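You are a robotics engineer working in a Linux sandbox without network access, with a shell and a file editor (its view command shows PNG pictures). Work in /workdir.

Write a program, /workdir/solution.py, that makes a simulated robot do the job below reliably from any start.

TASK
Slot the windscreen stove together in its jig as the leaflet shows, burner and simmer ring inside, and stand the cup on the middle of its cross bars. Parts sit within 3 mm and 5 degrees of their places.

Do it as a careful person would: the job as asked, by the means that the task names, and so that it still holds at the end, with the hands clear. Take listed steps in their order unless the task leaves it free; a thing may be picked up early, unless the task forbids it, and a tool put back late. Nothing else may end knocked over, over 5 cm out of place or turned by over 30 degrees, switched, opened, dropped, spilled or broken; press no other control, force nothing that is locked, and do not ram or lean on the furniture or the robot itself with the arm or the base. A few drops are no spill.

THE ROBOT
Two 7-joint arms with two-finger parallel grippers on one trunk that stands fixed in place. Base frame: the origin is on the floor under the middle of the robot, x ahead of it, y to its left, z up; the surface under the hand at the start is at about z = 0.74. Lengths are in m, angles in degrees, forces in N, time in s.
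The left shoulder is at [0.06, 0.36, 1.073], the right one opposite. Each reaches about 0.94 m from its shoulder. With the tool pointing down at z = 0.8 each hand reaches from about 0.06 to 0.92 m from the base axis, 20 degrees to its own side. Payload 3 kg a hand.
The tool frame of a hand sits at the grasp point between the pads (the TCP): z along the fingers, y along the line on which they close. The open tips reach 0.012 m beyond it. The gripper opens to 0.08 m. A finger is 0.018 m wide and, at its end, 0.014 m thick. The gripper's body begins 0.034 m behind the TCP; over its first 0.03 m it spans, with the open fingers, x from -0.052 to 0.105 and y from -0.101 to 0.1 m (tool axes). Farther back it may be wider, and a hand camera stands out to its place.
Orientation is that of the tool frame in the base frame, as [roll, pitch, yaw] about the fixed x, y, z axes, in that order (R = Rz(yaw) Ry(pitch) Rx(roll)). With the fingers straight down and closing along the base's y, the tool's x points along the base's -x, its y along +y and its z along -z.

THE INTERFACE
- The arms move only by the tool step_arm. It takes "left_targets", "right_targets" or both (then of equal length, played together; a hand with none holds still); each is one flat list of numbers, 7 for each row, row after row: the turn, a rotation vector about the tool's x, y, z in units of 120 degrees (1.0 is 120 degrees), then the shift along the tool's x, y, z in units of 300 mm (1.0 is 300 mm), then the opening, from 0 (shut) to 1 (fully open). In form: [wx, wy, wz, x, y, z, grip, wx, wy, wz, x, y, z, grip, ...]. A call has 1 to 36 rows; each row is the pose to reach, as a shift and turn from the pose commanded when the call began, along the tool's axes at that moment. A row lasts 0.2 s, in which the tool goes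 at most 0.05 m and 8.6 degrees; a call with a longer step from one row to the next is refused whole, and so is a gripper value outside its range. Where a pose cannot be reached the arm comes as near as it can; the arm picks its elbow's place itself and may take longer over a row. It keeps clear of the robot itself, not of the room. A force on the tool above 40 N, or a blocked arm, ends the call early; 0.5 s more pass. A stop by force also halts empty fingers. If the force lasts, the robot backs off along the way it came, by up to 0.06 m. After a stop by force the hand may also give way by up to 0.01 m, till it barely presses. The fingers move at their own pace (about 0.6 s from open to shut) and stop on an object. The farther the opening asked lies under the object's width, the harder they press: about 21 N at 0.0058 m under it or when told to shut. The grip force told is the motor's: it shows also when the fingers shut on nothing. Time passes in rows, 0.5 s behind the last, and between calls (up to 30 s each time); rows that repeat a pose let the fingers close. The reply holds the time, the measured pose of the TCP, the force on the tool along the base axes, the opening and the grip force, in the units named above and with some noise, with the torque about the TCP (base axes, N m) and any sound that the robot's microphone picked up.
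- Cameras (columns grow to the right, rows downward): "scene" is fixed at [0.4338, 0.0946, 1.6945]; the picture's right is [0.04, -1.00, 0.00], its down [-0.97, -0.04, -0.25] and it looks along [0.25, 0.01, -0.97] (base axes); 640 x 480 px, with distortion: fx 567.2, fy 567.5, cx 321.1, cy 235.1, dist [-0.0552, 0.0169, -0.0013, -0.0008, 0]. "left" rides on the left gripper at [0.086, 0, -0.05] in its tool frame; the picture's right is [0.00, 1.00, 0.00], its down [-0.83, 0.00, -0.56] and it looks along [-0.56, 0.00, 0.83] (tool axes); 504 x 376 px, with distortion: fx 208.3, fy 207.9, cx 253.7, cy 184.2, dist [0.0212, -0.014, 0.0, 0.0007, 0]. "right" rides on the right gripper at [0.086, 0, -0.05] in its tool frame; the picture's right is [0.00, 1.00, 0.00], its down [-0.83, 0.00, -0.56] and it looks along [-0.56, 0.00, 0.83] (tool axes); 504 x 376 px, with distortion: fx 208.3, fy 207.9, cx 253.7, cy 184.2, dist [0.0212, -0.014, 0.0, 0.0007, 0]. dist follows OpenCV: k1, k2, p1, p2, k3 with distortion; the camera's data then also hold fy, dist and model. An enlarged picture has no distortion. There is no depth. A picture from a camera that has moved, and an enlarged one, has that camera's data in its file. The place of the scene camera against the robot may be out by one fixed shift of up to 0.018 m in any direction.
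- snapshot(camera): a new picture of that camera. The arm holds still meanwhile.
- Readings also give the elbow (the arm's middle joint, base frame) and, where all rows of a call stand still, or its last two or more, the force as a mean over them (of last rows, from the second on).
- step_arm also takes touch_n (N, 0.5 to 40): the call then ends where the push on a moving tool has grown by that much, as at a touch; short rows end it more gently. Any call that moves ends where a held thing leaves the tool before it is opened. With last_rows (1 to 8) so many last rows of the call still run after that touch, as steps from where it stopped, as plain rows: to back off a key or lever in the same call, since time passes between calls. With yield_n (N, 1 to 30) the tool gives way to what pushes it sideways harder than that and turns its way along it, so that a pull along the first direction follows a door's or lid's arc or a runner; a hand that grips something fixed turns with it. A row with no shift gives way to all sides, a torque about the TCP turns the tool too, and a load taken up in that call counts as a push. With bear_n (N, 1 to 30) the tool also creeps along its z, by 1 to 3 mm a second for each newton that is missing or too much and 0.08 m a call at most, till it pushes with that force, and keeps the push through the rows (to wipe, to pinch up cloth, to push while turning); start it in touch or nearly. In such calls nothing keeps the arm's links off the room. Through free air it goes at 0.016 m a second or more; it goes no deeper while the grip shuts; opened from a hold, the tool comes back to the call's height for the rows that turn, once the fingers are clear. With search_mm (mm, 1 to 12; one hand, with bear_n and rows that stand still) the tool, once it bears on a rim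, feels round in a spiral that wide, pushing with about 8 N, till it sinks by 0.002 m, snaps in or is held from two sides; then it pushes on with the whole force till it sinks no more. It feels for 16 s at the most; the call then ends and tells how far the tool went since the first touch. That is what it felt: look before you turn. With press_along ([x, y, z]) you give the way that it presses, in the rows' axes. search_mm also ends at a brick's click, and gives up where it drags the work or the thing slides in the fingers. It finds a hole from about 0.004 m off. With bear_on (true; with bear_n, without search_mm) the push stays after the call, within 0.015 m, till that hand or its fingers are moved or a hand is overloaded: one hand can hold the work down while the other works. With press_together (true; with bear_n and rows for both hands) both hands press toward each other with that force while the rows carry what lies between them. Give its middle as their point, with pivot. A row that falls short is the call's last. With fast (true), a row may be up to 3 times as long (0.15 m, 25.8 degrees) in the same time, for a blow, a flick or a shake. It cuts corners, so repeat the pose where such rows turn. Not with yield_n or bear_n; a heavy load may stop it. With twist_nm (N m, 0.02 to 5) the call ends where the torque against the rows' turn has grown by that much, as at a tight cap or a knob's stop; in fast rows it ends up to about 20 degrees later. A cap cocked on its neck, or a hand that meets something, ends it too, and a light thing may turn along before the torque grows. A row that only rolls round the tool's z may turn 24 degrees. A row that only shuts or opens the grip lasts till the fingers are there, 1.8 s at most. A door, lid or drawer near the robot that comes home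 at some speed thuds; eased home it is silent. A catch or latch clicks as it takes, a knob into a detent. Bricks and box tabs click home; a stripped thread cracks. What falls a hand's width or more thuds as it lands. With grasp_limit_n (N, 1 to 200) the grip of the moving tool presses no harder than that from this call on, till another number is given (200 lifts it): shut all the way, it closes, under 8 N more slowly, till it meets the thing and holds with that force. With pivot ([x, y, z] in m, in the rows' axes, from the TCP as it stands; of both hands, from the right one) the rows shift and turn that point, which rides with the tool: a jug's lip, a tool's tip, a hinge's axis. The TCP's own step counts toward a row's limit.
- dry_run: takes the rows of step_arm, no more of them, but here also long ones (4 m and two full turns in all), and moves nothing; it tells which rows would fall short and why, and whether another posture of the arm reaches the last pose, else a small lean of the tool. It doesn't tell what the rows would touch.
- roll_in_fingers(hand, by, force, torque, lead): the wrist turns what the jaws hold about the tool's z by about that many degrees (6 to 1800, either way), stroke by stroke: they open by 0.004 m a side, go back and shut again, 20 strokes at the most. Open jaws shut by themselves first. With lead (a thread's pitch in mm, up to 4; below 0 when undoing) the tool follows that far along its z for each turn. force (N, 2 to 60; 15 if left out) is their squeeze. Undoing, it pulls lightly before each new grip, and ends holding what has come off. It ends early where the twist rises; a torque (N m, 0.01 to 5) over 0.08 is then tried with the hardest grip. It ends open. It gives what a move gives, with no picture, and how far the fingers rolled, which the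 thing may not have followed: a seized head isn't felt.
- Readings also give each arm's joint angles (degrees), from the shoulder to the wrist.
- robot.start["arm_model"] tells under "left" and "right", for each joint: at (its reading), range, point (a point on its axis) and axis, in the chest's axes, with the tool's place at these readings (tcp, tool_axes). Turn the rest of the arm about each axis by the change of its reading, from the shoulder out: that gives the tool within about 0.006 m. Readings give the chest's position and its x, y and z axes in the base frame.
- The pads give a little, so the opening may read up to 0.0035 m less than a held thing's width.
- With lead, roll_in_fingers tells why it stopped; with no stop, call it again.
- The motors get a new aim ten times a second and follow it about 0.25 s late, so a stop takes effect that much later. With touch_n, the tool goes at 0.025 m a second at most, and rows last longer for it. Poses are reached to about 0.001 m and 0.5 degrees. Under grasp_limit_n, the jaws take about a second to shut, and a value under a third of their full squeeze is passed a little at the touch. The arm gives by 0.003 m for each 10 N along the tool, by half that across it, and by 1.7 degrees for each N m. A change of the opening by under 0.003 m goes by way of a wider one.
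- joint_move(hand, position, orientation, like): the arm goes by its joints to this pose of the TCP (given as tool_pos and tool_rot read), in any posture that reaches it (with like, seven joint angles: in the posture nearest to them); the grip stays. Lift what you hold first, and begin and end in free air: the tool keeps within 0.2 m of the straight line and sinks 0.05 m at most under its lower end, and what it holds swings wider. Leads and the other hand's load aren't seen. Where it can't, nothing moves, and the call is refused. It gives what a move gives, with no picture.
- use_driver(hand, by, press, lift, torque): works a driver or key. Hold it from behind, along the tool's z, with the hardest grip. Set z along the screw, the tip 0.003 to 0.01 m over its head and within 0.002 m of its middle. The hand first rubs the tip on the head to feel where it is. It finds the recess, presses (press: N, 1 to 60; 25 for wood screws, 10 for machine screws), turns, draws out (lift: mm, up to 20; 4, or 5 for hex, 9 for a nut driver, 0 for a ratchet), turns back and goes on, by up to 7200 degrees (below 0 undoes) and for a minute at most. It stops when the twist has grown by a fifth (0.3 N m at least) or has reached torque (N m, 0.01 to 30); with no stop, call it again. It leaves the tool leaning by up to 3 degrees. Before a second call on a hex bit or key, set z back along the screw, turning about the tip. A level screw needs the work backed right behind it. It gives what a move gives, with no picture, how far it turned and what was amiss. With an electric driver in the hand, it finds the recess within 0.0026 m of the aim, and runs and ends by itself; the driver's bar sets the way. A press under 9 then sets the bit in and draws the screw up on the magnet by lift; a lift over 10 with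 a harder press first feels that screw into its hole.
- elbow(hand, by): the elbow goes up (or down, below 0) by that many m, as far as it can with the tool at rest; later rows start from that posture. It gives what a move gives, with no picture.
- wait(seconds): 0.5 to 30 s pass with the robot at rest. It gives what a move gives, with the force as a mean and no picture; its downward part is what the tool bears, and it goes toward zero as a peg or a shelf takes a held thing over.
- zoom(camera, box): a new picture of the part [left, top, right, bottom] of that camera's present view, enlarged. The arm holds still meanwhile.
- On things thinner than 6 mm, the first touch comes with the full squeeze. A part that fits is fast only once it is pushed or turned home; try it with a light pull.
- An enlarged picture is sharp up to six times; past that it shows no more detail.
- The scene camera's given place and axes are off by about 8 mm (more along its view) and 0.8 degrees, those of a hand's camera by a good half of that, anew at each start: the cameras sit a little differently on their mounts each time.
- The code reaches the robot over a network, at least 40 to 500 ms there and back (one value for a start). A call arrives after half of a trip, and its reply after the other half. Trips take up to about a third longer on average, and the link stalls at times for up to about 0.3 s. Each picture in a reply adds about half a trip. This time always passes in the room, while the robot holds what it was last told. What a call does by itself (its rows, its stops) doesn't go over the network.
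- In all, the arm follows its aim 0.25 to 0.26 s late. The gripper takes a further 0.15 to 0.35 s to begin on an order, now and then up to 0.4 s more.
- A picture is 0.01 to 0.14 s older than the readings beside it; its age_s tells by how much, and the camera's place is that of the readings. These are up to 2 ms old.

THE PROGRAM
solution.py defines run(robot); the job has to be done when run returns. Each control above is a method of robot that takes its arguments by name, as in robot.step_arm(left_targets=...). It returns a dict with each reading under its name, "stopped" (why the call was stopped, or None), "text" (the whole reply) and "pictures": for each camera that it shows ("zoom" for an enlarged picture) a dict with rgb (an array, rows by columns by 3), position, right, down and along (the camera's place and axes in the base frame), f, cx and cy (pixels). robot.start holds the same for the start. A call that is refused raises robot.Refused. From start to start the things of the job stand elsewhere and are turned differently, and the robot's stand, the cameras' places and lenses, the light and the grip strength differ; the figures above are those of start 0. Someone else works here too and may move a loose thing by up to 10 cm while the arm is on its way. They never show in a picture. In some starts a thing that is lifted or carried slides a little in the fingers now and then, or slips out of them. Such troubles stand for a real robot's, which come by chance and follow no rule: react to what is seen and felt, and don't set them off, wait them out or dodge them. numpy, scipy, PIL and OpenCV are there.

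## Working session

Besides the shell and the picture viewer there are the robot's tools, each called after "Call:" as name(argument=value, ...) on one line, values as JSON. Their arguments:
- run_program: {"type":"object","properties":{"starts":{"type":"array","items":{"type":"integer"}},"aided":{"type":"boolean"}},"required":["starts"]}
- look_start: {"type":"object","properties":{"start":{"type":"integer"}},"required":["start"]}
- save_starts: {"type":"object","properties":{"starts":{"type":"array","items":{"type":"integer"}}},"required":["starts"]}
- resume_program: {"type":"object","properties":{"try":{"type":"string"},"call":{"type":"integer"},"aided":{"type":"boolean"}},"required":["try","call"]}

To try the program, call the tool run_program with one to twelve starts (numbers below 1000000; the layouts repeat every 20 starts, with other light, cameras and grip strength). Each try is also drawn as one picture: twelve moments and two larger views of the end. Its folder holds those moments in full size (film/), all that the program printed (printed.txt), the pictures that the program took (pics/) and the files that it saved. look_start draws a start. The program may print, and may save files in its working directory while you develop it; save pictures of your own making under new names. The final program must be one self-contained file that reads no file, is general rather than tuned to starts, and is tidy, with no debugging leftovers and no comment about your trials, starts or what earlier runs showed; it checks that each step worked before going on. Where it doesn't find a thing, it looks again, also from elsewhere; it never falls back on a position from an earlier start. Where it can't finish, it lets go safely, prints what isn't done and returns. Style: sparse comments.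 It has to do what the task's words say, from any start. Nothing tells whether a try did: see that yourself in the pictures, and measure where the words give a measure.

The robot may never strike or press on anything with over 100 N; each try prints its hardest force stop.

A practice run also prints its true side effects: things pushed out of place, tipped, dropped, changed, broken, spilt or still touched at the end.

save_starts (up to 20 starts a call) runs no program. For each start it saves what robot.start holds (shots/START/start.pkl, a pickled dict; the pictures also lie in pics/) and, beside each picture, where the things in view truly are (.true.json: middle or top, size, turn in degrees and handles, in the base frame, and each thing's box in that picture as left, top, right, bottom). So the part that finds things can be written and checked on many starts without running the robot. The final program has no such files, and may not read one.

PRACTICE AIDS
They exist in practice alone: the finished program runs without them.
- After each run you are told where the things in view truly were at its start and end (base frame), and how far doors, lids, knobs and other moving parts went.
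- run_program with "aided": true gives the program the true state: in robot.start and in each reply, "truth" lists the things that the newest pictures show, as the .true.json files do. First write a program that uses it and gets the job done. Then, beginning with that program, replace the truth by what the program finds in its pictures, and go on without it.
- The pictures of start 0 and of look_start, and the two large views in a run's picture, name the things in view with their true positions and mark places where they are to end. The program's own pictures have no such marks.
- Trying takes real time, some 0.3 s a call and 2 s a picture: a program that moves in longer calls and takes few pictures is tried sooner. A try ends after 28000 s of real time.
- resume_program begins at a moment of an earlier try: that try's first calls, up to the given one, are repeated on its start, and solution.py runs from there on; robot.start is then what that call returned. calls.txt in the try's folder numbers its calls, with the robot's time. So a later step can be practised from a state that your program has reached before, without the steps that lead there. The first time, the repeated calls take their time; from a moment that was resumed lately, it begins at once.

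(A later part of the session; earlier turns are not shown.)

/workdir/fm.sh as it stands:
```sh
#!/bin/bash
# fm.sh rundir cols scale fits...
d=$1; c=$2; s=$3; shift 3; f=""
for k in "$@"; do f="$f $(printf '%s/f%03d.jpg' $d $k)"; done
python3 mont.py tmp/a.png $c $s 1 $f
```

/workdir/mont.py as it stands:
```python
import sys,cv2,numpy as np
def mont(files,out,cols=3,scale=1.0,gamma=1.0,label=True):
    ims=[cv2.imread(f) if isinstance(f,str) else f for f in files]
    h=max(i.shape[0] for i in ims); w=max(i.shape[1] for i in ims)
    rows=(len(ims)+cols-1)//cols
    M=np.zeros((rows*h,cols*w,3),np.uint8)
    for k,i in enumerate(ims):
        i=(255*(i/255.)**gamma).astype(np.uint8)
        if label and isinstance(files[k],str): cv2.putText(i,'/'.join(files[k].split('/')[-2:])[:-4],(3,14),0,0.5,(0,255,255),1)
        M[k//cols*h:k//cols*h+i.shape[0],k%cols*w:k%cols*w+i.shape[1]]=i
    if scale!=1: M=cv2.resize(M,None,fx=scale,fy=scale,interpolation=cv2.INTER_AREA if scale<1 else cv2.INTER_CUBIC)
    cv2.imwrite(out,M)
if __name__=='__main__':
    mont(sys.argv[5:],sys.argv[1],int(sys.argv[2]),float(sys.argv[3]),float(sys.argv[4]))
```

Call:
run_program(starts=[0,1,2,7,9,10,18,4,5,6,8,17], aided=true)

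```text
start 0: the program ran to its end; ended at 416 s after 254 calls; force stops 0; side effects: none; picture: runs/017_start0/film.png
truly, at the start (base frame, m): blue jet burner middle [0.785, 0.365, 0.762], turned 92.0 degrees; brass simmer ring middle [0.408, 0.247, 0.746], turned 87.0 degrees; silver side wall middle [0.755, 0.211, 0.784], turned 0.0 degrees; silver side wall middle [0.755, 0.261, 0.784], turned 0.0 degrees; black end wall middle [0.755, 0.309, 0.784], turned 0.0 degrees; black end wall middle [0.755, -0.031, 0.784], turned 0.0 degrees; brass cross bar middle [0.755, -0.08, 0.764], turned 0.0 degrees; red cross bar middle [0.755, -0.13, 0.764], turned 0.0 degrees; orange banded cup middle [0.524, 0.012, 0.777], turned -103.0 degrees; red lead middle [0.634, 0.51, 0.743]; stove floor plate middle [0.695, 0.09, 0.76], turned -90.0 degrees; slot stove project board middle [0.695, 0.09, 0.752], turned -90.0 degrees; red plug middle [0.752, 0.48, 0.746], turned -90.0 degrees; red plug middle [0.752, 0.54, 0.746], turned -90.0 degrees
truly, at the end (base frame, m): blue jet burner middle [0.695, 0.091, 0.77], turned -26.0 degrees; brass simmer ring middle [0.696, 0.092, 0.781], turned 116.0 degrees; silver side wall middle [0.694, 0.044, 0.787], turned 0.0 degrees; silver side wall middle [0.694, 0.136, 0.787], turned 0.0 degrees; black end wall middle [0.741, 0.091, 0.787], turned -90.0 degrees; black end wall middle [0.649, 0.09, 0.787], turned 90.0 degrees; brass cross bar middle [0.694, 0.09, 0.819], turned 90.0 degrees; red cross bar middle [0.694, 0.09, 0.819], turned 0.0 degrees; orange banded cup middle [0.695, 0.091, 0.862], turned -74.0 degrees; red lead middle [0.634, 0.51, 0.743]

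start 1: the program ran to its end; ended at 435 s after 284 calls; force stops 0; side effects: none; picture: runs/017_start1/film.png
truly, at the start (base frame, m): blue jet burner middle [0.582, 0.108, 0.761], turned 180.0 degrees; brass simmer ring middle [0.768, 0.362, 0.754], turned -55.0 degrees; silver side wall middle [0.805, 0.211, 0.784], turned 0.0 degrees; silver side wall middle [0.805, 0.261, 0.784], turned 0.0 degrees; black end wall middle [0.805, 0.309, 0.784], turned 0.0 degrees; black end wall middle [0.805, -0.031, 0.784], turned 0.0 degrees; brass cross bar middle [0.805, -0.08, 0.764], turned 0.0 degrees; red cross bar middle [0.805, -0.13, 0.764], turned 0.0 degrees; orange banded cup middle [0.77, -0.194, 0.777], turned -31.0 degrees; stove floor plate middle [0.745, 0.09, 0.76], turned -90.0 degrees; slot stove project board middle [0.745, 0.09, 0.752], turned -90.0 degrees; red lead middle [0.684, 0.51, 0.743]; red plug middle [0.802, 0.48, 0.746], turned -90.0 degrees; red plug middle [0.802, 0.54, 0.746], turned -90.0 degrees
truly, at the end (base frame, m): blue jet burner middle [0.745, 0.09, 0.77], turned 130.0 degrees; brass simmer ring middle [0.745, 0.09, 0.781], turned -34.0 degrees; silver side wall middle [0.745, 0.045, 0.787], turned 0.0 degrees; silver side wall middle [0.744, 0.137, 0.787], turned 0.0 degrees; black end wall middle [0.791, 0.091, 0.787], turned -90.0 degrees; black end wall middle [0.699, 0.091, 0.787], turned 90.0 degrees; brass cross bar middle [0.745, 0.091, 0.819], turned 90.0 degrees; red cross bar middle [0.745, 0.091, 0.819], turned 0.0 degrees; orange banded cup middle [0.745, 0.091, 0.862], turned 3.0 degrees

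start 2: the program ran to its end; ended at 516 s after 316 calls; force stops 0; side effects: none; picture: runs/017_start2/film.png
truly, at the start (base frame, m): blue jet burner middle [0.851, -0.027, 0.762], turned -84.0 degrees; brass simmer ring middle [0.546, 0.065, 0.755], turned -1.0 degrees; silver side wall middle [0.755, 0.161, 0.784], turned 0.0 degrees; silver side wall middle [0.755, 0.211, 0.784], turned 0.0 degrees; black end wall middle [0.755, 0.259, 0.784], turned 0.0 degrees; black end wall middle [0.755, -0.081, 0.784], turned 0.0 degrees; brass cross bar middle [0.755, -0.13, 0.764], turned 0.0 degrees; red cross bar middle [0.755, -0.18, 0.764], turned 0.0 degrees; orange banded cup middle [0.744, -0.242, 0.778], turned 24.0 degrees; red lead middle [0.634, 0.46, 0.743]; red plug middle [0.752, 0.43, 0.746], turned -90.0 degrees; red plug middle [0.752, 0.49, 0.746], turned -90.0 degrees; stove floor plate middle [0.695, 0.04, 0.76], turned -90.0 degrees; slot stove project board middle [0.695, 0.04, 0.752], turned -90.0 degrees; grey lead middle [0.634, 0.6, 0.742]; grey plug middle [0.751, 0.57, 0.745], turned -90.0 degrees
truly, at the end (base frame, m): blue jet burner middle [0.695, 0.041, 0.77], turned -160.0 degrees; brass simmer ring middle [0.694, 0.042, 0.781], turned -70.0 degrees; silver side wall middle [0.696, -0.005, 0.787], turned 0.0 degrees; silver side wall middle [0.696, 0.087, 0.787], turned 0.0 degrees; black end wall middle [0.741, 0.041, 0.787], turned -90.0 degrees; black end wall middle [0.649, 0.041, 0.787], turned 90.0 degrees; brass cross bar middle [0.696, 0.041, 0.819], turned -90.0 degrees; red cross bar middle [0.695, 0.041, 0.819], turned 0.0 degrees; orange banded cup middle [0.696, 0.04, 0.862], turned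 -9.0 degrees; red lead middle [0.634, 0.46, 0.743]; grey lead middle [0.634, 0.6, 0.742]

start 7: the program ran to its end; ended at 458 s after 279 calls; force stops 0; side effects: none; picture: runs/017_start7/film.png
truly, at the start (base frame, m): blue jet burner middle [0.728, 0.352, 0.755], turned 66.0 degrees; brass simmer ring middle [0.451, -0.012, 0.746], turned -54.0 degrees; silver side wall middle [0.705, 0.161, 0.784], turned 0.0 degrees; silver side wall middle [0.705, 0.211, 0.784], turned 0.0 degrees; black end wall middle [0.705, 0.259, 0.784], turned 0.0 degrees; black end wall middle [0.705, -0.081, 0.784], turned 0.0 degrees; brass cross bar middle [0.705, -0.13, 0.764], turned 0.0 degrees; red cross bar middle [0.705, -0.18, 0.764], turned 0.0 degrees; orange banded cup middle [0.472, 0.143, 0.776], turned 58.0 degrees; red lead middle [0.584, 0.46, 0.743]; red plug middle [0.702, 0.43, 0.746], turned -90.0 degrees; stove floor plate middle [0.645, 0.04, 0.76], turned -90.0 degrees; slot stove project board middle [0.645, 0.04, 0.752], turned -90.0 degrees; red plug middle [0.702, 0.49, 0.746], turned -90.0 degrees; grey lead middle [0.584, 0.6, 0.742]; windscreen stove leaflet middle [0.913, -0.004, 0.873], turned -90.0 degrees
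truly, at the end (base frame, m): blue jet burner middle [0.644, 0.04, 0.77], turned 59.0 degrees; brass simmer ring middle [0.645, 0.039, 0.781], turned -93.0 degrees; silver side wall middle [0.645, -0.006, 0.787], turned 0.0 degrees; silver side wall middle [0.645, 0.086, 0.787], turned 0.0 degrees; black end wall middle [0.691, 0.041, 0.787], turned -90.0 degrees; black end wall middle [0.599, 0.041, 0.787], turned 90.0 degrees; brass cross bar middle [0.645, 0.041, 0.819], turned 90.0 degrees; red cross bar middle [0.645, 0.041, 0.819], turned 0.0 degrees; orange banded cup middle [0.645, 0.04, 0.862], turned 74.0 degrees; red lead middle [0.584, 0.46, 0.743]; grey lead middle [0.584, 0.6, 0.742]

start 9: the program ran to its end; ended at 435 s after 275 calls; force stops 0; side effects: none; picture: runs/017_start9/film.png
truly, at the start (base frame, m): blue jet burner middle [0.775, 0.012, 0.767], turned -89.0 degrees; brass simmer ring middle [0.576, 0.413, 0.748], turned 129.0 degrees; silver side wall middle [0.705, 0.161, 0.784], turned 0.0 degrees; silver side wall middle [0.705, 0.211, 0.784], turned 0.0 degrees; black end wall middle [0.705, 0.259, 0.784], turned 0.0 degrees; black end wall middle [0.705, -0.081, 0.784], turned 0.0 degrees; brass cross bar middle [0.705, -0.13, 0.764], turned 0.0 degrees; red cross bar middle [0.705, -0.18, 0.764], turned 0.0 degrees; orange banded cup middle [0.475, -0.008, 0.771], turned 49.0 degrees; red plug middle [0.702, 0.43, 0.746], turned -90.0 degrees; red lead middle [0.584, 0.46, 0.743]; stove floor plate middle [0.645, 0.04, 0.76], turned -90.0 degrees; slot stove project board middle [0.645, 0.04, 0.752], turned -90.0 degrees; red plug middle [0.702, 0.49, 0.746], turned -90.0 degrees; windscreen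 stove leaflet middle [0.921, 0.062, 0.873], turned -89.0 degrees; grey plug middle [0.701, 0.57, 0.745], turned -90.0 degrees
truly, at the end (base frame, m): blue jet burner middle [0.644, 0.041, 0.77], turned -59.0 degrees; brass simmer ring middle [0.644, 0.041, 0.781], turned 142.0 degrees; silver side wall middle [0.643, -0.006, 0.787], turned 0.0 degrees; silver side wall middle [0.643, 0.086, 0.787], turned 0.0 degrees; black end wall middle [0.69, 0.04, 0.787], turned -90.0 degrees; black end wall middle [0.598, 0.04, 0.787], turned 90.0 degrees; brass cross bar middle [0.643, 0.04, 0.819], turned 90.0 degrees; red cross bar middle [0.642, 0.04, 0.819], turned 0.0 degrees; orange banded cup middle [0.645, 0.041, 0.862], turned 83.0 degrees; red lead middle [0.584, 0.46, 0.743]; grey lead middle [0.584, 0.6, 0.742]

start 10: the program ran to its end; ended at 382 s after 253 calls; force stops 0; side effects: none; picture: runs/017_start10/film.png
truly, at the start (base frame, m): blue jet burner middle [0.525, 0.116, 0.767], turned 150.0 degrees; brass simmer ring middle [0.55, 0.293, 0.758], turned -76.0 degrees; silver side wall middle [0.705, 0.161, 0.784], turned 0.0 degrees; silver side wall middle [0.705, 0.211, 0.784], turned 0.0 degrees; black end wall middle [0.705, 0.259, 0.784], turned 0.0 degrees; black end wall middle [0.705, -0.081, 0.784], turned 0.0 degrees; brass cross bar middle [0.705, -0.13, 0.764], turned 0.0 degrees; red cross bar middle [0.705, -0.18, 0.764], turned 0.0 degrees; orange banded cup middle [0.526, -0.116, 0.783], turned -115.0 degrees; stove floor plate middle [0.645, 0.04, 0.76], turned -90.0 degrees; slot stove project board middle [0.645, 0.04, 0.752], turned -90.0 degrees; red lead middle [0.584, 0.46, 0.743];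 red plug middle [0.702, 0.43, 0.746], turned -90.0 degrees
truly, at the end (base frame, m): blue jet burner middle [0.644, 0.041, 0.77], turned 156.0 degrees; brass simmer ring middle [0.644, 0.042, 0.781], turned -102.0 degrees; silver side wall middle [0.645, -0.005, 0.787], turned 0.0 degrees; silver side wall middle [0.645, 0.087, 0.787], turned 0.0 degrees; black end wall middle [0.691, 0.04, 0.787], turned -90.0 degrees; black end wall middle [0.599, 0.041, 0.787], turned 90.0 degrees; brass cross bar middle [0.645, 0.04, 0.819], turned 90.0 degrees; red cross bar middle [0.645, 0.04, 0.819], turned 0.0 degrees; orange banded cup middle [0.646, 0.04, 0.862], turned -97.0 degrees; red lead middle [0.584, 0.46, 0.743]; grey lead middle [0.584, 0.6, 0.742]

start 18: the program ran to its end; ended at 1009 s after 383 calls; force stops 0; side effects: none; picture: runs/017_start18/film.png
truly, at the start (base frame, m): blue jet burner middle [0.637, -0.061, 0.767], turned 156.0 degrees; brass simmer ring middle [0.873, -0.026, 0.758], turned 101.0 degrees; silver side wall middle [0.805, 0.111, 0.784], turned 0.0 degrees; silver side wall middle [0.805, 0.161, 0.784], turned 0.0 degrees; black end wall middle [0.805, 0.209, 0.784], turned 0.0 degrees; black end wall middle [0.805, -0.131, 0.784], turned 0.0 degrees; brass cross bar middle [0.805, -0.18, 0.764], turned 0.0 degrees; red cross bar middle [0.805, -0.23, 0.764], turned 0.0 degrees; orange banded cup middle [0.677, -0.232, 0.783], turned 34.0 degrees; stove floor plate middle [0.745, -0.01, 0.76], turned -90.0 degrees; slot stove project board middle [0.745, -0.01, 0.752], turned -90.0 degrees; grey lead middle [0.684, 0.55, 0.742]
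truly, at the end (base frame, m): blue jet burner middle [0.745, -0.009, 0.77], turned 166.0 degrees; brass simmer ring middle [0.873, -0.026, 0.758], turned 101.0 degrees; silver side wall middle [0.805, 0.111, 0.784], turned 0.0 degrees; silver side wall middle [0.805, 0.161, 0.784], turned 0.0 degrees; black end wall middle [0.805, 0.209, 0.784], turned 0.0 degrees; black end wall middle [0.805, -0.131, 0.784], turned 0.0 degrees; brass cross bar middle [0.805, -0.18, 0.764], turned 0.0 degrees; red cross bar middle [0.805, -0.23, 0.764], turned 0.0 degrees; orange banded cup middle [0.677, -0.232, 0.783], turned 34.0 degrees
Stopped because there is no way to take the simmer ring. Not in place: simmer ring, first side wall, second side wall, first end wall, second end wall, brass cross bar, red cross bar, cup

start 4: the program ran to its end; ended at 440 s after 273 calls; force stops 0; side effects: none; picture: runs/017_start4/film.png
truly, at the start (base frame, m): blue jet burner middle [0.829, -0.151, 0.767], turned 100.0 degrees; brass simmer ring middle [0.668, 0.235, 0.746], turned 106.0 degrees; silver side wall middle [0.755, 0.011, 0.784], turned 0.0 degrees; silver side wall middle [0.755, 0.061, 0.784], turned 0.0 degrees; black end wall middle [0.755, 0.109, 0.784], turned 0.0 degrees; black end wall middle [0.755, -0.231, 0.784], turned 0.0 degrees; brass cross bar middle [0.755, -0.28, 0.764], turned 0.0 degrees; red cross bar middle [0.755, -0.33, 0.764], turned 0.0 degrees; orange banded cup middle [0.739, -0.429, 0.771], turned 128.0 degrees; red lead middle [0.634, 0.31, 0.743]; red plug middle [0.752, 0.28, 0.746], turned -90.0 degrees; red plug middle [0.752, 0.34, 0.746], turned -90.0 degrees; grey plug middle [0.751, 0.42, 0.745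], turned -90.0 degrees; grey lead middle [0.634, 0.45, 0.742]; stove floor plate middle [0.695, -0.11, 0.76], turned -90.0 degrees; slot stove project board middle [0.695, -0.11, 0.752], turned -90.0 degrees
truly, at the end (base frame, m): blue jet burner middle [0.696, -0.11, 0.77], turned 144.0 degrees; brass simmer ring middle [0.695, -0.11, 0.781], turned 107.0 degrees; silver side wall middle [0.695, -0.156, 0.787], turned 0.0 degrees; silver side wall middle [0.695, -0.064, 0.787], turned 0.0 degrees; black end wall middle [0.649, -0.11, 0.787], turned -90.0 degrees; black end wall middle [0.741, -0.109, 0.787], turned 90.0 degrees; brass cross bar middle [0.695, -0.11, 0.819], turned 90.0 degrees; red cross bar middle [0.695, -0.11, 0.819], turned 0.0 degrees; orange banded cup middle [0.695, -0.11, 0.862], turned 144.0 degrees; grey lead middle [0.634, 0.45, 0.742]; red lead middle [0.634, 0.31, 0.743]

start 5: the program ran to its end; ended at 429 s after 251 calls; force stops 0; side effects: none; picture: runs/017_start5/film.png
truly, at the start (base frame, m): blue jet burner middle [0.632, 0.12, 0.767], turned 86.0 degrees; brass simmer ring middle [0.601, 0.215, 0.757], turned 116.0 degrees; silver side wall middle [0.805, 0.161, 0.784], turned 0.0 degrees; silver side wall middle [0.805, 0.211, 0.784], turned 0.0 degrees; black end wall middle [0.805, 0.259, 0.784], turned 0.0 degrees; black end wall middle [0.805, -0.081, 0.784], turned 0.0 degrees; brass cross bar middle [0.805, -0.13, 0.764], turned 0.0 degrees; red cross bar middle [0.805, -0.18, 0.764], turned 0.0 degrees; orange banded cup middle [0.782, -0.273, 0.771], turned -83.0 degrees; red lead middle [0.684, 0.46, 0.743]; stove floor plate middle [0.745, 0.04, 0.76], turned -90.0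 degrees
truly, at the end (base frame, m): blue jet burner middle [0.746, 0.04, 0.77], turned 78.0 degrees; brass simmer ring middle [0.745, 0.04, 0.781], turned 45.0 degrees; silver side wall middle [0.745, -0.006, 0.787], turned 0.0 degrees; silver side wall middle [0.745, 0.086, 0.787], turned 0.0 degrees; black end wall middle [0.791, 0.04, 0.787], turned -90.0 degrees; black end wall middle [0.699, 0.04, 0.787], turned 90.0 degrees; brass cross bar middle [0.744, 0.04, 0.819], turned 90.0 degrees; red cross bar middle [0.744, 0.04, 0.819], turned 0.0 degrees; orange banded cup middle [0.746, 0.04, 0.862], turned -100.0 degrees

start 6: the program ran to its end; ended at 453 s after 261 calls; force stops 0; side effects: none; picture: runs/017_start6/film.png
truly, at the start (base frame, m): blue jet burner middle [0.472, -0.147, 0.755], turned -173.0 degrees; brass simmer ring middle [0.765, -0.045, 0.758], turned 129.0 degrees; silver side wall middle [0.705, 0.061, 0.784], turned 0.0 degrees; silver side wall middle [0.705, 0.111, 0.784], turned 0.0 degrees; black end wall middle [0.705, 0.159, 0.784], turned 0.0 degrees; black end wall middle [0.705, -0.181, 0.784], turned 0.0 degrees; brass cross bar middle [0.705, -0.23, 0.764], turned 0.0 degrees; red cross bar middle [0.705, -0.28, 0.764], turned 0.0 degrees; orange banded cup middle [0.491, -0.037, 0.78], turned -134.0 degrees; stove floor plate middle [0.645, -0.06, 0.76], turned -90.0 degrees; slot stove project board middle [0.645, -0.06, 0.752], turned -90.0 degrees; red lead middle [0.584, 0.36, 0.743]; red plug middle [0.702, 0.33, 0.746], turned -90.0 degrees; red plug middle [0.702, 0.39, 0.746], turned -90.0 degrees
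truly, at the end (base frame, m): blue jet burner middle [0.645, -0.059, 0.77], turned -129.0 degrees; brass simmer ring middle [0.645, -0.06, 0.781], turned 179.0 degrees; silver side wall middle [0.646, -0.106, 0.787], turned 0.0 degrees; silver side wall middle [0.646, -0.014, 0.787], turned 0.0 degrees; black end wall middle [0.6, -0.06, 0.787], turned -90.0 degrees; black end wall middle [0.692, -0.06, 0.787], turned 90.0 degrees; brass cross bar middle [0.646, -0.06, 0.819], turned 90.0 degrees; red cross bar middle [0.646, -0.06, 0.819], turned 0.0 degrees; orange banded cup middle [0.646, -0.059, 0.862], turned -163.0 degrees; grey lead middle [0.584, 0.5, 0.742]; red lead middle [0.584, 0.36, 0.743]

start 8: the program ran to its end; ended at 454 s after 257 calls; force stops 0; side effects: none; picture: runs/017_start8/film.png
truly, at the start (base frame, m): blue jet burner middle [0.768, -0.041, 0.767], turned 122.0 degrees; brass simmer ring middle [0.52, -0.119, 0.758], turned 103.0 degrees; silver side wall middle [0.705, 0.061, 0.784], turned 0.0 degrees; silver side wall middle [0.705, 0.111, 0.784], turned 0.0 degrees; black end wall middle [0.705, 0.159, 0.784], turned 0.0 degrees; black end wall middle [0.705, -0.181, 0.784], turned 0.0 degrees; brass cross bar middle [0.705, -0.23, 0.764], turned 0.0 degrees; red cross bar middle [0.705, -0.28, 0.764], turned 0.0 degrees; orange banded cup middle [0.598, 0.127, 0.783], turned 95.0 degrees; stove floor plate middle [0.645, -0.06, 0.76], turned -90.0 degrees; slot stove project board middle [0.645, -0.06, 0.752], turned -90.0 degrees; red lead middle [0.584, 0.36, 0.743]; red plug middle [0.702, 0.33, 0.746], turned -90.0 degrees; red plug middle [0.702, 0.39, 0.746], turned -90.0 degrees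; grey lead middle [0.584, 0.5, 0.742]; grey plug middle [0.701, 0.47, 0.745], turned -90.0 degrees
truly, at the end (base frame, m): blue jet burner middle [0.645, -0.059, 0.77], turned 143.0 degrees; brass simmer ring middle [0.644, -0.059, 0.781], turned 123.0 degrees; silver side wall middle [0.644, -0.106, 0.787], turned 0.0 degrees; silver side wall middle [0.644, -0.014, 0.787], turned 0.0 degrees; black end wall middle [0.599, -0.06, 0.787], turned -90.0 degrees; black end wall middle [0.69, -0.06, 0.787], turned 90.0 degrees; brass cross bar middle [0.644, -0.06, 0.819], turned 90.0 degrees; red cross bar middle [0.644, -0.06, 0.819], turned 0.0 degrees; orange banded cup middle [0.645, -0.059, 0.862], turned 89.0 degrees; grey lead middle [0.584, 0.5, 0.742]; red lead middle [0.584, 0.36, 0.743]

start 17: the program ran to its end; ended at 555 s after 288 calls; force stops 0; side effects: none; picture: runs/017_start17/film.png
truly, at the start (base frame, m): blue jet burner middle [0.589, 0.095, 0.762], turned 146.0 degrees; brass simmer ring middle [0.598, 0.008, 0.756], turned 56.0 degrees; silver side wall middle [0.805, 0.161, 0.784], turned 0.0 degrees; silver side wall middle [0.805, 0.211, 0.784], turned 0.0 degrees; black end wall middle [0.805, 0.259, 0.784], turned 0.0 degrees; black end wall middle [0.805, -0.081, 0.784], turned 0.0 degrees; brass cross bar middle [0.805, -0.13, 0.764], turned 0.0 degrees; red cross bar middle [0.805, -0.18, 0.764], turned 0.0 degrees; orange banded cup middle [0.859, -0.245, 0.777], turned 167.0 degrees; stove floor plate middle [0.745, 0.04, 0.76], turned -90.0 degrees; slot stove project board middle [0.745, 0.04, 0.752], turned -90.0 degrees; red lead middle [0.684, 0.46, 0.743]; red plug middle [0.802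, 0.43, 0.746], turned -90.0 degrees; red plug middle [0.802, 0.49, 0.746], turned -90.0 degrees
truly, at the end (base frame, m): blue jet burner middle [0.746, 0.04, 0.77], turned 104.0 degrees; brass simmer ring middle [0.747, 0.04, 0.781], turned -4.0 degrees; silver side wall middle [0.745, -0.006, 0.787], turned 0.0 degrees; silver side wall middle [0.744, 0.086, 0.787], turned 0.0 degrees; black end wall middle [0.79, 0.041, 0.787], turned -90.0 degrees; black end wall middle [0.698, 0.041, 0.787], turned 90.0 degrees; brass cross bar middle [0.745, 0.04, 0.819], turned 90.0 degrees; red cross bar middle [0.745, 0.041, 0.819], turned 0.0 degrees; orange banded cup middle [0.744, 0.04, 0.862], turned -166.0 degrees
```

```bash
cd /workdir; for d in runs/017_*; do echo "== $d"; grep -E "TROUBLE|END|recover|set_aside|hand_over|drag|Traceback|search" $d/log.txt | cut -c1-200 | head -14; done
```

```text
== runs/017_start0
[ 23]  search 1 cup 32250 0.6s
[ 27]  search 2 simmer ring 32250 0.6s
[ 31]   search 3 burner 32250 0.6s
[254] END real 662 sim 416.1 setbacks 0 []
== runs/017_start1
[ 22]  search 1 cup 32250 0.6s
[ 26]  search 2 simmer ring 32250 0.7s
[ 30]  search 3 simmer ring 32250 0.6s
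[ 34]   search 4 burner 32250 0.6s
[178]  set_aside cup t 273.9 real 455
[284] END real 669 sim 435.2 setbacks 0 []
== runs/017_start10
[ 22]  search 1 cup 32250 0.6s
[ 26]  search 2 simmer ring 32250 0.6s
[ 30]   search 3 burner 32250 0.6s
[238]  search 4 cup 40000 0.6s
[253] END real 630 sim 382.1 setbacks 0 []
== runs/017_start17
[ 22]  search 1 cup 32250 0.6s
[ 26]  search 2 simmer ring 32250 0.7s
[ 30]   search 3 burner 32250 0.6s
[197]  TROUBLE the fingers missed the brass cross bar
[197] recover brass cross bar t 383.5 real 586
[288] END real 794 sim 554.3 setbacks 1 []
== runs/017_start18
[ 22]  search 1 cup 32250 0.7s
[ 26]  search 2 simmer ring 32250 0.6s
[ 30]   search 3 burner 32250 0.6s
[ 71]  drag simmer ring t 113.7 real 252
[ 71]   TROUBLE there is no way to take the simmer ring
[ 71] recover simmer ring t 113.7 real 254
[ 83]  TROUBLE the simmer ring is no longer where it was
[ 83] recover simmer ring t 173.8 real 280
[102]  drag simmer ring t 200.3 real 374
[102]   TROUBLE there is no way to take the simmer ring
[102] recover simmer ring t 200.3 real 375
[124]  drag simmer ring t 256.7 real 497
[124]   TROUBLE there is no way to take the simmer ring
[124] recover simmer ring t 256.7 real 498
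== runs/017_start2
[ 22]  search 1 cup 32250 0.6s
[ 26]  search 2 simmer ring 32250 0.6s
[ 30]   search 3 burner 32250 0.5s
[183]  set_aside cup t 298.5 real 520
[192]   TROUBLE the cup is no longer where it was
[192] recover brass cross bar t 314.9 real 539
[225]  set_aside cup t 372.9 real 617
[229]    search 4 cup 32250 0.6s
[236]    search 5 cup 32250 0.6s
[316] END real 777 sim 515.9 setbacks 1 []
== runs/017_start4
[ 22]  search 1 cup 32250 0.6s
[ 26]  search 2 simmer ring 32250 0.7s
[ 30]   search 3 burner 32250 0.7s
[ 34]   search 4 burner 32250 0.6s
[100]  search 5 first side wall 40000 0.5s
[130]  search 6 second side wall 40000 0.5s
[273] END real 676 sim 439.8 setbacks 0 []
== runs/017_start5
[ 22]  search 1 cup 32250 0.6s
[ 26]  search 2 simmer ring 32250 0.7s
[ 30]   search 3 burner 32250 0.6s
[251] END real 646 sim 428.5 setbacks 0 []
== runs/017_start6
[ 22]  search 1 cup 32250 0.7s
[ 26]  search 2 simmer ring 32250 0.7s
[ 30]  search 3 simmer ring 32250 0.6s
[ 36]  search 4 simmer ring 245000 2.5s
[ 44]   search 5 burner 32250 0.6s
[261] END real 701 sim 452.4 setbacks 0 []
== runs/017_start7
[ 22]  search 1 cup 32250 0.6s
[ 26]  search 2 simmer ring 32250 0.6s
[ 30]   search 3 burner 32250 0.6s
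[ 35]  TROUBLE the burner is no longer where it was
[ 35] recover burner t 70.7 real 96
[ 43]   search 4 burner 32250 0.7s
[ 50]   search 5 burner 32250 0.6s
[ 76]   search 6 simmer ring 32250 0.6s
[142]  search 7 second side wall 40000 0.6s
[279] END real 700 sim 458.1 setbacks 1 []
== runs/017_start8
[ 22]  search 1 cup 32250 0.6s
[ 26]  search 2 simmer ring 32250 0.6s
[ 30]   search 3 burner 32250 0.6s
[169]  search 4 second end wall 40000 0.6s
[257] END real 703 sim 453.6 setbacks 0 []
== runs/017_start9
[ 23]  search 1 cup 32250 0.6s
[ 27]  search 2 simmer ring 32250 0.6s
[ 31]   search 3 burner 32250 0.6s
[ 99]  search 4 first side wall 40000 0.6s
[228]  search 5 red cross bar 40000 0.6s
[275] END real 678 sim 435.2 setbacks 0 []
```

```bash
cd /workdir; sed -n 1,75p runs/017_start18/log.txt | cut -c1-330
```

```text
[  0] drops {}
[  2]    TRUTH stove floor plate [1.0 2.0 8.0] 0 -90.0
[ 18] calibrate -> (True, '[745.2 -9.8 752.7 0.0 -0.0 -0.1]')
[ 18] study cup [-65.6 -221.4 24.3] 0.035 0 t 35.4 real 39
[ 22]  search 1 cup 32250 0.7s
[ 22]  fit17 study 0.75 m108 0.75/305 0.74/303 d [0.4 -0.2 0.1 -0.7 0.1 0.0] mid [-67.7 -222.1 31.6 -0.0 0.2 165.3]
[ 22]  fit18 study 0.75 m108 0.74/305 0.73/303 d [0.8 -0.1 0.2 -0.5 0.3 0.0] mid [-67.7 -222.1 31.6 0.0 0.2 165.3]
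[ 22]  fit19 study 0.50 m-20 0.53/222 0.46/229 d [-0.7 -0.4 0.2 1.8 0.0 0.0] mid [-67.9 -221.9 31.3 -177.6 22.9 -0.0]
[ 22]  fit20 study 0.52 m-12 0.53/237 0.46/235 d [-1.1 -0.2 0.1 1.5 0.4 0.0] mid [-68.0 -221.9 31.3 -177.7 22.9 -0.2]
[ 22] study -> [-67.7 -222.1 31.6 0.0 0.2 165.3]
[ 22] study simmer ring [120.2 3.0 -0.7] 0.035 0 t 43.5 real 50
[ 26]  search 2 simmer ring 32250 0.6s
[ 26]  fit21 study 0.90 m176 0.87/282 0.89/280 d [0.4 -0.5 0.5 0.3 0.3 0.0] mid [127.8 -15.5 6.3 0.2 0.6 79.2]
[ 26]  fit22 study 0.90 m176 0.89/281 0.89/280 d [1.1 -2.7 -0.2 1.6 -0.9 0.0] mid [127.7 -15.5 6.3 0.2 0.6 79.9]
[ 26]  fit23 study 0.62 m22 0.60/247 0.63/248 d [-0.4 -0.6 0.1 0.9 -0.3 0.0] mid [127.9 -15.5 5.6 -114.3 138.2 -0.5]
[ 26]  fit24 study 0.55 m-1 0.54/283 0.57/281 d [-1.2 -2.9 0.8 -0.4 -1.5 0.0] mid [127.9 -15.5 5.7 -115.1 137.5 -0.6]
[ 26] study -> [127.8 -15.5 6.3 0.2 0.6 79.2]
[ 26] build_in burner t 51.8 real 61
[ 26]  study burner [-113.8 -36.7 8.3] 0.035 0 t 51.8 real 61
[ 30]   search 3 burner 32250 0.6s
[ 30]   fit25 study 0.83 m142 0.86/261 0.77/262 d [-0.6 1.0 2.8 -0.3 -1.2 0.0] mid [-108.3 -51.1 15.1 -0.1 1.2 64.0]
[ 30]   fit26 study 0.80 m125 0.84/264 0.74/252 d [-1.9 3.4 6.5 8.6 -0.7 0.0] mid [-108.2 -51.2 15.0 -0.5 1.0 63.1]
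[ 30]   fit27 study 0.80 m125 0.84/257 0.74/250 d [-2.5 4.0 6.7 6.8 -0.8 0.0] mid [-108.1 -51.1 15.0 -0.4 1.0 64.2]
[ 30]   fit28 study 0.79 m119 0.81/262 0.73/255 d [-2.5 3.6 6.1 8.9 1.0 0.0] mid [-108.2 -51.2 15.0 -0.5 1.1 62.5]
[ 30]   fit29 study 0.75 m34 0.72/158 0.76/153 d [0.4 0.8 -1.1 3.7 -4.3 0.0] mid [-108.0 -51.1 13.4 -93.7 149.8 -1.9]
[ 30]   fit30 study 0.49 m-8 0.35/110 0.60/96 d [-0.5 -1.0 0.4 -2.8 -0.1 0.0] mid [-102.4 -51.6 8.8 -93.4 151.8 -8.8]
[ 30]   fit31 study 0.72 m29 0.66/158 0.74/151 d [2.4 3.9 -4.9 -3.3 -3.7 0.0] mid [-107.9 -51.2 13.3 -94.2 149.4 -2.7]
[ 30]   fit32 study 0.70 m27 0.65/157 0.74/151 d [2.4 3.6 -4.3 -5.5 -2.2 0.0] mid [-107.9 -51.2 13.2 -91.9 150.7 -2.7]
[ 30]  study -> [-108.3 -51.1 15.1 -0.1 1.2 64.0]
[ 31]  choose -> right h34 lean 7 span 48 n2 tip [0.0 0.0 -22.0] z [0.1 -0.1 -1.0] cost 1.9
[ 34]  fit33 pick 0.79 m58 0.78/240 d [0.9 -0.3 -0.5 -0.3 -0.6 -0.0] mid [-107.7 -50.6 14.6 0.0 0.5 64.0]
[ 37]  grip -> right width 47.6 of 48.0
[ 38]     TRUTH blue jet burner [-108.1 -51.3 30.3] 0 156.0
[ 39]     TRUTH blue jet burner [-108.1 -51.3 29.3] 0 156.0
[ 39]  suits -> True
[ 40]     TRUTH blue jet burner [-0.2 -0.2 49.3] 1 167.0
[ 42]     TRUTH blue jet burner [-0.1 -1.2 49.3] 1 167.0
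[ 44]  fit34 measure 0.76 m67 0.83/116 0.71/261 d [0.2 -0.2 -0.2 0.0 -0.5 0.0] mid [-0.2 -1.1 50.1 -0.0 -0.6 75.1]
[ 45]     TRUTH blue jet burner [0.8 0.8 25.3] 1 167.0
[ 46]  step_arm right 11 {'touch_n': 6} F [0.4, 0.0, 0.2] w 0.0471 t 90.6 ['stopped in row 9 (right hand): touch']
[ 46]     TRUTH blue jet burner [0.8 0.8 20.3] 1 167.0
[ 46]     TRUTH stove floor plate [-0.2 0.8 7.3] 0 -90.0
[ 46]  lower -> gap 3.37 off [0.7 0.1 3.4 0.1 -0.0 0.1]
[ 47]     TRUTH blue jet burner [-0.2 1.8 35.3] 1 167.0
[ 49]  fit35 measure 0.69 m45 0.53/112 0.75/261 d [0.1 -0.4 0.1 0.2 -0.1 -0.0] mid [-0.5 0.9 36.1 -0.1 -0.1 75.2]
[ 50]     TRUTH blue jet burner [-0.2 -0.2 26.3] 1 166.0
[ 51]     TRUTH blue jet burner [-0.2 -0.2 25.3] 1 167.0
[ 52]     TRUTH blue jet burner [-0.2 0.8 25.3] 1 167.0
[ 52]  settle 2 [-0.2 -0.2 0.5 0.1 -0.1 -0.2]
[ 53]  step_arm right 11 {'touch_n': 6} F [0.2, 1.0, -0.2] w 0.0471 t 99.4 ['stopped in row 11 (right hand): touch']
[ 53]     TRUTH blue jet burner [-0.2 0.8 17.3] 1 166.0
[ 53]  lower -> gap 0.42 off [0.4 -0.2 0.4 -0.0 -0.0 -0.3]
[ 54]     TRUTH blue jet burner [-0.2 0.8 17.3] 0 166.0
[ 58]  fit36 inspect 0.83 m134 0.74/249 0.84/261 d [0.0 0.3 -0.5 1.4 0.5 0.0] mid [-0.0 0.4 17.9 0.8 1.2 74.7]
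[ 58] build_in simmer ring t 104.1 real 152
[ 58]  study simmer ring [127.8 -15.5 6.3] 0.035 1 t 104.1 real 152
[ 63]   fit37 study 0.90 m176 0.86/279 0.91/280 d [-0.0 0.1 0.1 -0.2 0.1 0.0] mid [127.7 -15.5 6.4 -0.0 0.5 79.2]
[ 63]  study -> [127.7 -15.5 6.4 -0.0 0.5 79.2]
[ 64]  dry right hand would fall short: row 8, 9, 10, 11, 12, 13, 14, 15, 16, 17, 18 (row 8: the arm is stretched; short by 0.011 m and 146.0 degrees; another posture of the arm reaches the last pose)
[ 65]  dry right hand would fall short: row 8, 9, 10, 11, 12, 13, 14, 15, 16, 17, 18 (row 8: the arm is stretched; short by 0.011 m and 143.0 degrees; another posture of the arm reaches the last pose)
[ 66]  dry right hand would fall short: row 8, 9, 10, 11, 12, 13, 14, 15, 16, 17, 18 (row 8: joint 7 at its end (1 is at the shoulder); short by 0.003 m and 49.0 degrees; another posture of the arm reaches the last pose)
[ 67]  dry right hand would fall short: row 8, 9, 10, 11, 12, 13, 14, 15 (row 8: the arm is stretched; short by 0.018 m and 244.0 degrees; another posture of the arm reaches the last pose)
[ 68]  dry right hand would fall short: row 8, 9, 10, 11, 12, 13 (row 8: the arm is stretched; short by 0.011 m and 146.0 degrees; another posture of the arm reaches the last pose)
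[ 69]  dry right hand would fall short: row 8, 9, 10, 11, 12, 13 (row 8: the arm is stretched; short by 0.011 m and 143.0 degrees; another posture of the arm reaches the last pose)
[ 70]  dry right hand would fall short: row 8, 9, 10, 11, 12, 13 (row 8: joint 7 at its end (1 is at the shoulder); short by 0.003 m and 49.0 degrees; another posture of the arm reaches the last pose)
[ 71]  dry right hand would fall short: row 8, 9, 10, 11, 12 (row 8: the arm is stretched; short by 0.018 m and 244.0 degrees; another posture of the arm reaches the last pose)
[ 71]  choose -> None
[ 71]  drag simmer ring t 113.7 real 252
[ 71]   TROUBLE there is no way to take the simmer ring
[ 71] recover simmer ring t 113.7 real 254
[ 75] build_in simmer ring t 156.6 real 261
[ 75]  study simmer ring [127.7 -15.5 6.4] 0.035 1 t 156.6 real 261
[ 79]   fit38 study 0.88 m173 0.80/287 0.93/280 d [-0.2 -0.1 0.0 0.0 0.0 0.0] mid [127.8 -15.8 6.4 -0.0 0.6 79.2]
[ 79]  study -> [127.8 -15.8 6.4 -0.0 0.6 79.2]
[ 80]  choose -> right h214 lean 30 span 54 n2 tip [0.0 0.0 -5.9] z [0.4 -0.4 -0.9] cost 10.0
```

```bash
cd /workdir; sed -n 75,110p runs/017_start18/log.txt | cut -c1-330; ./fm.sh runs/017_start18 1 0.8 21 39; grep -n -B12 -A6 "missed the brass" runs/017_start17/log.txt | cut -c1-260
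```

```text
[ 80]  choose -> right h214 lean 30 span 54 n2 tip [0.0 0.0 -5.9] z [0.4 -0.4 -0.9] cost 10.0
[ 83]  fit39 pick 0.38 m-39 0.43/253 d [-0.6 -0.8 -0.6 -0.8 -0.4 0.0] mid [128.3 -16.6 5.9 -0.3 -0.3 79.2]
[ 83]  TROUBLE the simmer ring is no longer where it was
[ 83] recover simmer ring t 173.8 real 280
[ 88]  study burner [-0.0 0.4 17.9] 0.035 1 t 186.6 real 290
[ 92]   fit40 study 0.82 m130 0.80/252 0.79/258 d [0.6 -0.2 0.2 -0.7 0.3 0.0] mid [0.3 1.0 18.1 0.0 1.0 74.7]
[ 92]  study -> [0.3 1.0 18.1 0.0 1.0 74.7]
[ 92] build_in simmer ring t 193.8 real 298
[ 92]  study simmer ring [127.8 -15.8 6.4] 0.035 1 t 193.8 real 298
[ 96]   fit41 study 0.88 m145 0.84/247 0.88/249 d [0.1 -0.0 -0.3 0.3 -0.3 0.0] mid [127.8 -15.7 6.1 0.4 0.5 79.2]
[ 96]  study -> [127.8 -15.7 6.1 0.4 0.5 79.2]
[ 97]  dry right hand would fall short: row 8, 9, 10, 11, 12, 13, 14, 15, 16, 17, 18 (row 8: joint 3 at its end (1 is at the shoulder); short by 0.011 m and 146.0 degrees; another posture of the arm reaches the last pose)
[ 98]  dry right hand would fall short: row 8, 9, 10, 11, 12, 13, 14, 15, 16, 17, 18 (row 8: joint 3 at its end (1 is at the shoulder); short by 0.011 m and 146.0 degrees; another posture of the arm reaches the last pose)
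[ 99]  dry right hand would fall short: row 8, 9, 10, 11, 12, 13, 14, 15 (row 8: the arm is stretched; short by 0.018 m and 244.0 degrees; another posture of the arm reaches the last pose)
[100]  dry right hand would fall short: row 8, 9, 10, 11, 12, 13 (row 8: joint 3 at its end (1 is at the shoulder); short by 0.011 m and 146.0 degrees; another posture of the arm reaches the last pose)
[101]  dry right hand would fall short: row 8, 9, 10, 11, 12, 13 (row 8: joint 3 at its end (1 is at the shoulder); short by 0.011 m and 146.0 degrees; another posture of the arm reaches the last pose)
[102]  dry right hand would fall short: row 8, 9, 10, 11, 12 (row 8: the arm is stretched; short by 0.018 m and 244.0 degrees; another posture of the arm reaches the last pose)
[102]  choose -> None
[102]  drag simmer ring t 200.3 real 374
[102]   TROUBLE there is no way to take the simmer ring
[102] recover simmer ring t 200.3 real 375
[106]  study burner [0.3 1.0 18.1] 0.035 1 t 242.6 real 382
[110]   fit42 study 0.80 m121 0.70/243 0.88/246 d [0.9 0.6 -0.5 -0.7 -0.0 0.0] mid [0.0 2.0 17.5 -0.6 0.6 74.7]
[110]  study -> [0.0 2.0 17.5 -0.6 0.6 74.7]
[110] build_in simmer ring t 249.8 real 391
[110]  study simmer ring [127.8 -15.7 6.1] 0.035 1 t 249.8 real 391
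[114]   fit43 study 0.87 m169 0.82/287 0.90/280 d [-0.0 0.1 0.2 -0.0 0.3 0.0] mid [127.7 -15.6 6.3 0.2 0.7 79.2]
[114]  study -> [127.7 -15.6 6.3 0.2 0.7 79.2]
[115]  dry right hand would fall short: row 8, 9, 10, 11, 12, 13, 14, 15, 16, 17, 18 (row 8: the arm is stretched; short by 0.011 m and 146.0 degrees; another posture of the arm reaches the last pose)
[116]  dry right hand would fall short: row 8, 9, 10, 11, 12, 13, 14, 15, 16, 17, 18 (row 8: the arm is stretched; short by 0.011 m and 146.0 degrees; another posture of the arm reaches the last pose)
[117]  dry right hand would fall short: row 8, 9, 10, 11, 12, 13, 14, 15, 16, 17, 18 (row 8: joint 7 at its end (1 is at the shoulder); short by 0.003 m and 50.0 degrees; another posture of the arm reaches the last pose)
[118]  dry right hand would fall short: row 8, 9, 10, 11, 12, 13, 14, 15, 16, 17, 18 (row 8: joint 7 at its end (1 is at the shoulder); short by 0.003 m and 50.0 degrees; another posture of the arm reaches the last pose)
[119]  dry right hand would fall short: row 8, 9, 10, 11, 12, 13, 14, 15 (row 8: the arm is stretched; short by 0.018 m and 244.0 degrees; another posture of the arm reaches the last pose)
[120]  dry right hand would fall short: row 8, 9, 10, 11, 12, 13 (row 8: the arm is stretched; short by 0.011 m and 146.0 degrees; another posture of the arm reaches the last pose)
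[121]  dry right hand would fall short: row 8, 9, 10, 11, 12, 13 (row 8: the arm is stretched; short by 0.011 m and 146.0 degrees; another posture of the arm reaches the last pose)
[122]  dry right hand would fall short: row 8, 9, 10, 11, 12, 13 (row 8: joint 7 at its end (1 is at the shoulder); short by 0.003 m and 50.0 degrees; another posture of the arm reaches the last pose)
170-[182]     TRUTH silver side wall [-1.8 45.6 35.0] 0 0.0
171-[182]     TRUTH black end wall [44.1 0.5 35.0] 1 -90.0
172-[182]     TRUTH black end wall [-47.9 0.7 35.0] 0 90.0
173-[182]  lower -> gap -0.62 off [-0.5 1.3 -0.6 0.0 -0.0 0.2]
174-[187]  fit62 inspect 0.87 m136 0.81/311 0.94/280 d [0.9 0.4 0.3 0.3 -0.1 0.1] mid [-47.7 0.5 34.7 0.4 0.1 90.3]
175-[187] build_in brass cross bar t 359.6 real 558
176-[187]  study brass cross bar [60.0 -170.0 12.0] 0.035 1 t 359.6 real 558
177-[191]   fit63 study 0.95 m154 0.89/209 0.99/233 d [-0.3 -0.1 0.6 -0.2 -0.0 -0.1] mid [59.7 -170.1 12.6 -0.2 -0.0 -0.1]
178-[191]  study -> [59.7 -170.1 12.6 -0.2 -0.0 -0.1]
179-[192]  choose -> right h0 lean 15 span 2 n2 tip [0.0 0.0 -13.5] z [0.3 0.0 -1.0] cost 3.3
180-[195]  fit64 pick 0.91 m62 0.91/232 d [0.1 -0.3 0.2 -0.2 0.2 0.1] mid [59.8 -170.4 12.8 -0.1 0.2 -0.0]
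181-[197]     TRUTH black end wall [44.1 -0.5 35.0] 1 -90.0
182:[197]  TROUBLE the fingers missed the brass cross bar
183-[197] recover brass cross bar t 383.5 real 586
184-[205] build_in brass cross bar t 400.5 real 611
185-[205]  study brass cross bar [59.7 -170.2 12.6] 0.035 1 t 400.5 real 611
186-[209]   fit65 study 0.97 m132 0.98/185 0.94/190 d [0.1 0.2 -1.0 -0.7 0.1 -0.0] mid [59.7 -170.0 11.6 -0.7 0.0 -0.1]
187-[209]  study -> [59.7 -170.0 11.6 -0.7 0.0 -0.1]
188-[210]  choose -> right h0 lean 8 span 2 n2 tip [0.0 0.0 -13.5] z [0.1 0.0 -1.0] cost 3.7
```

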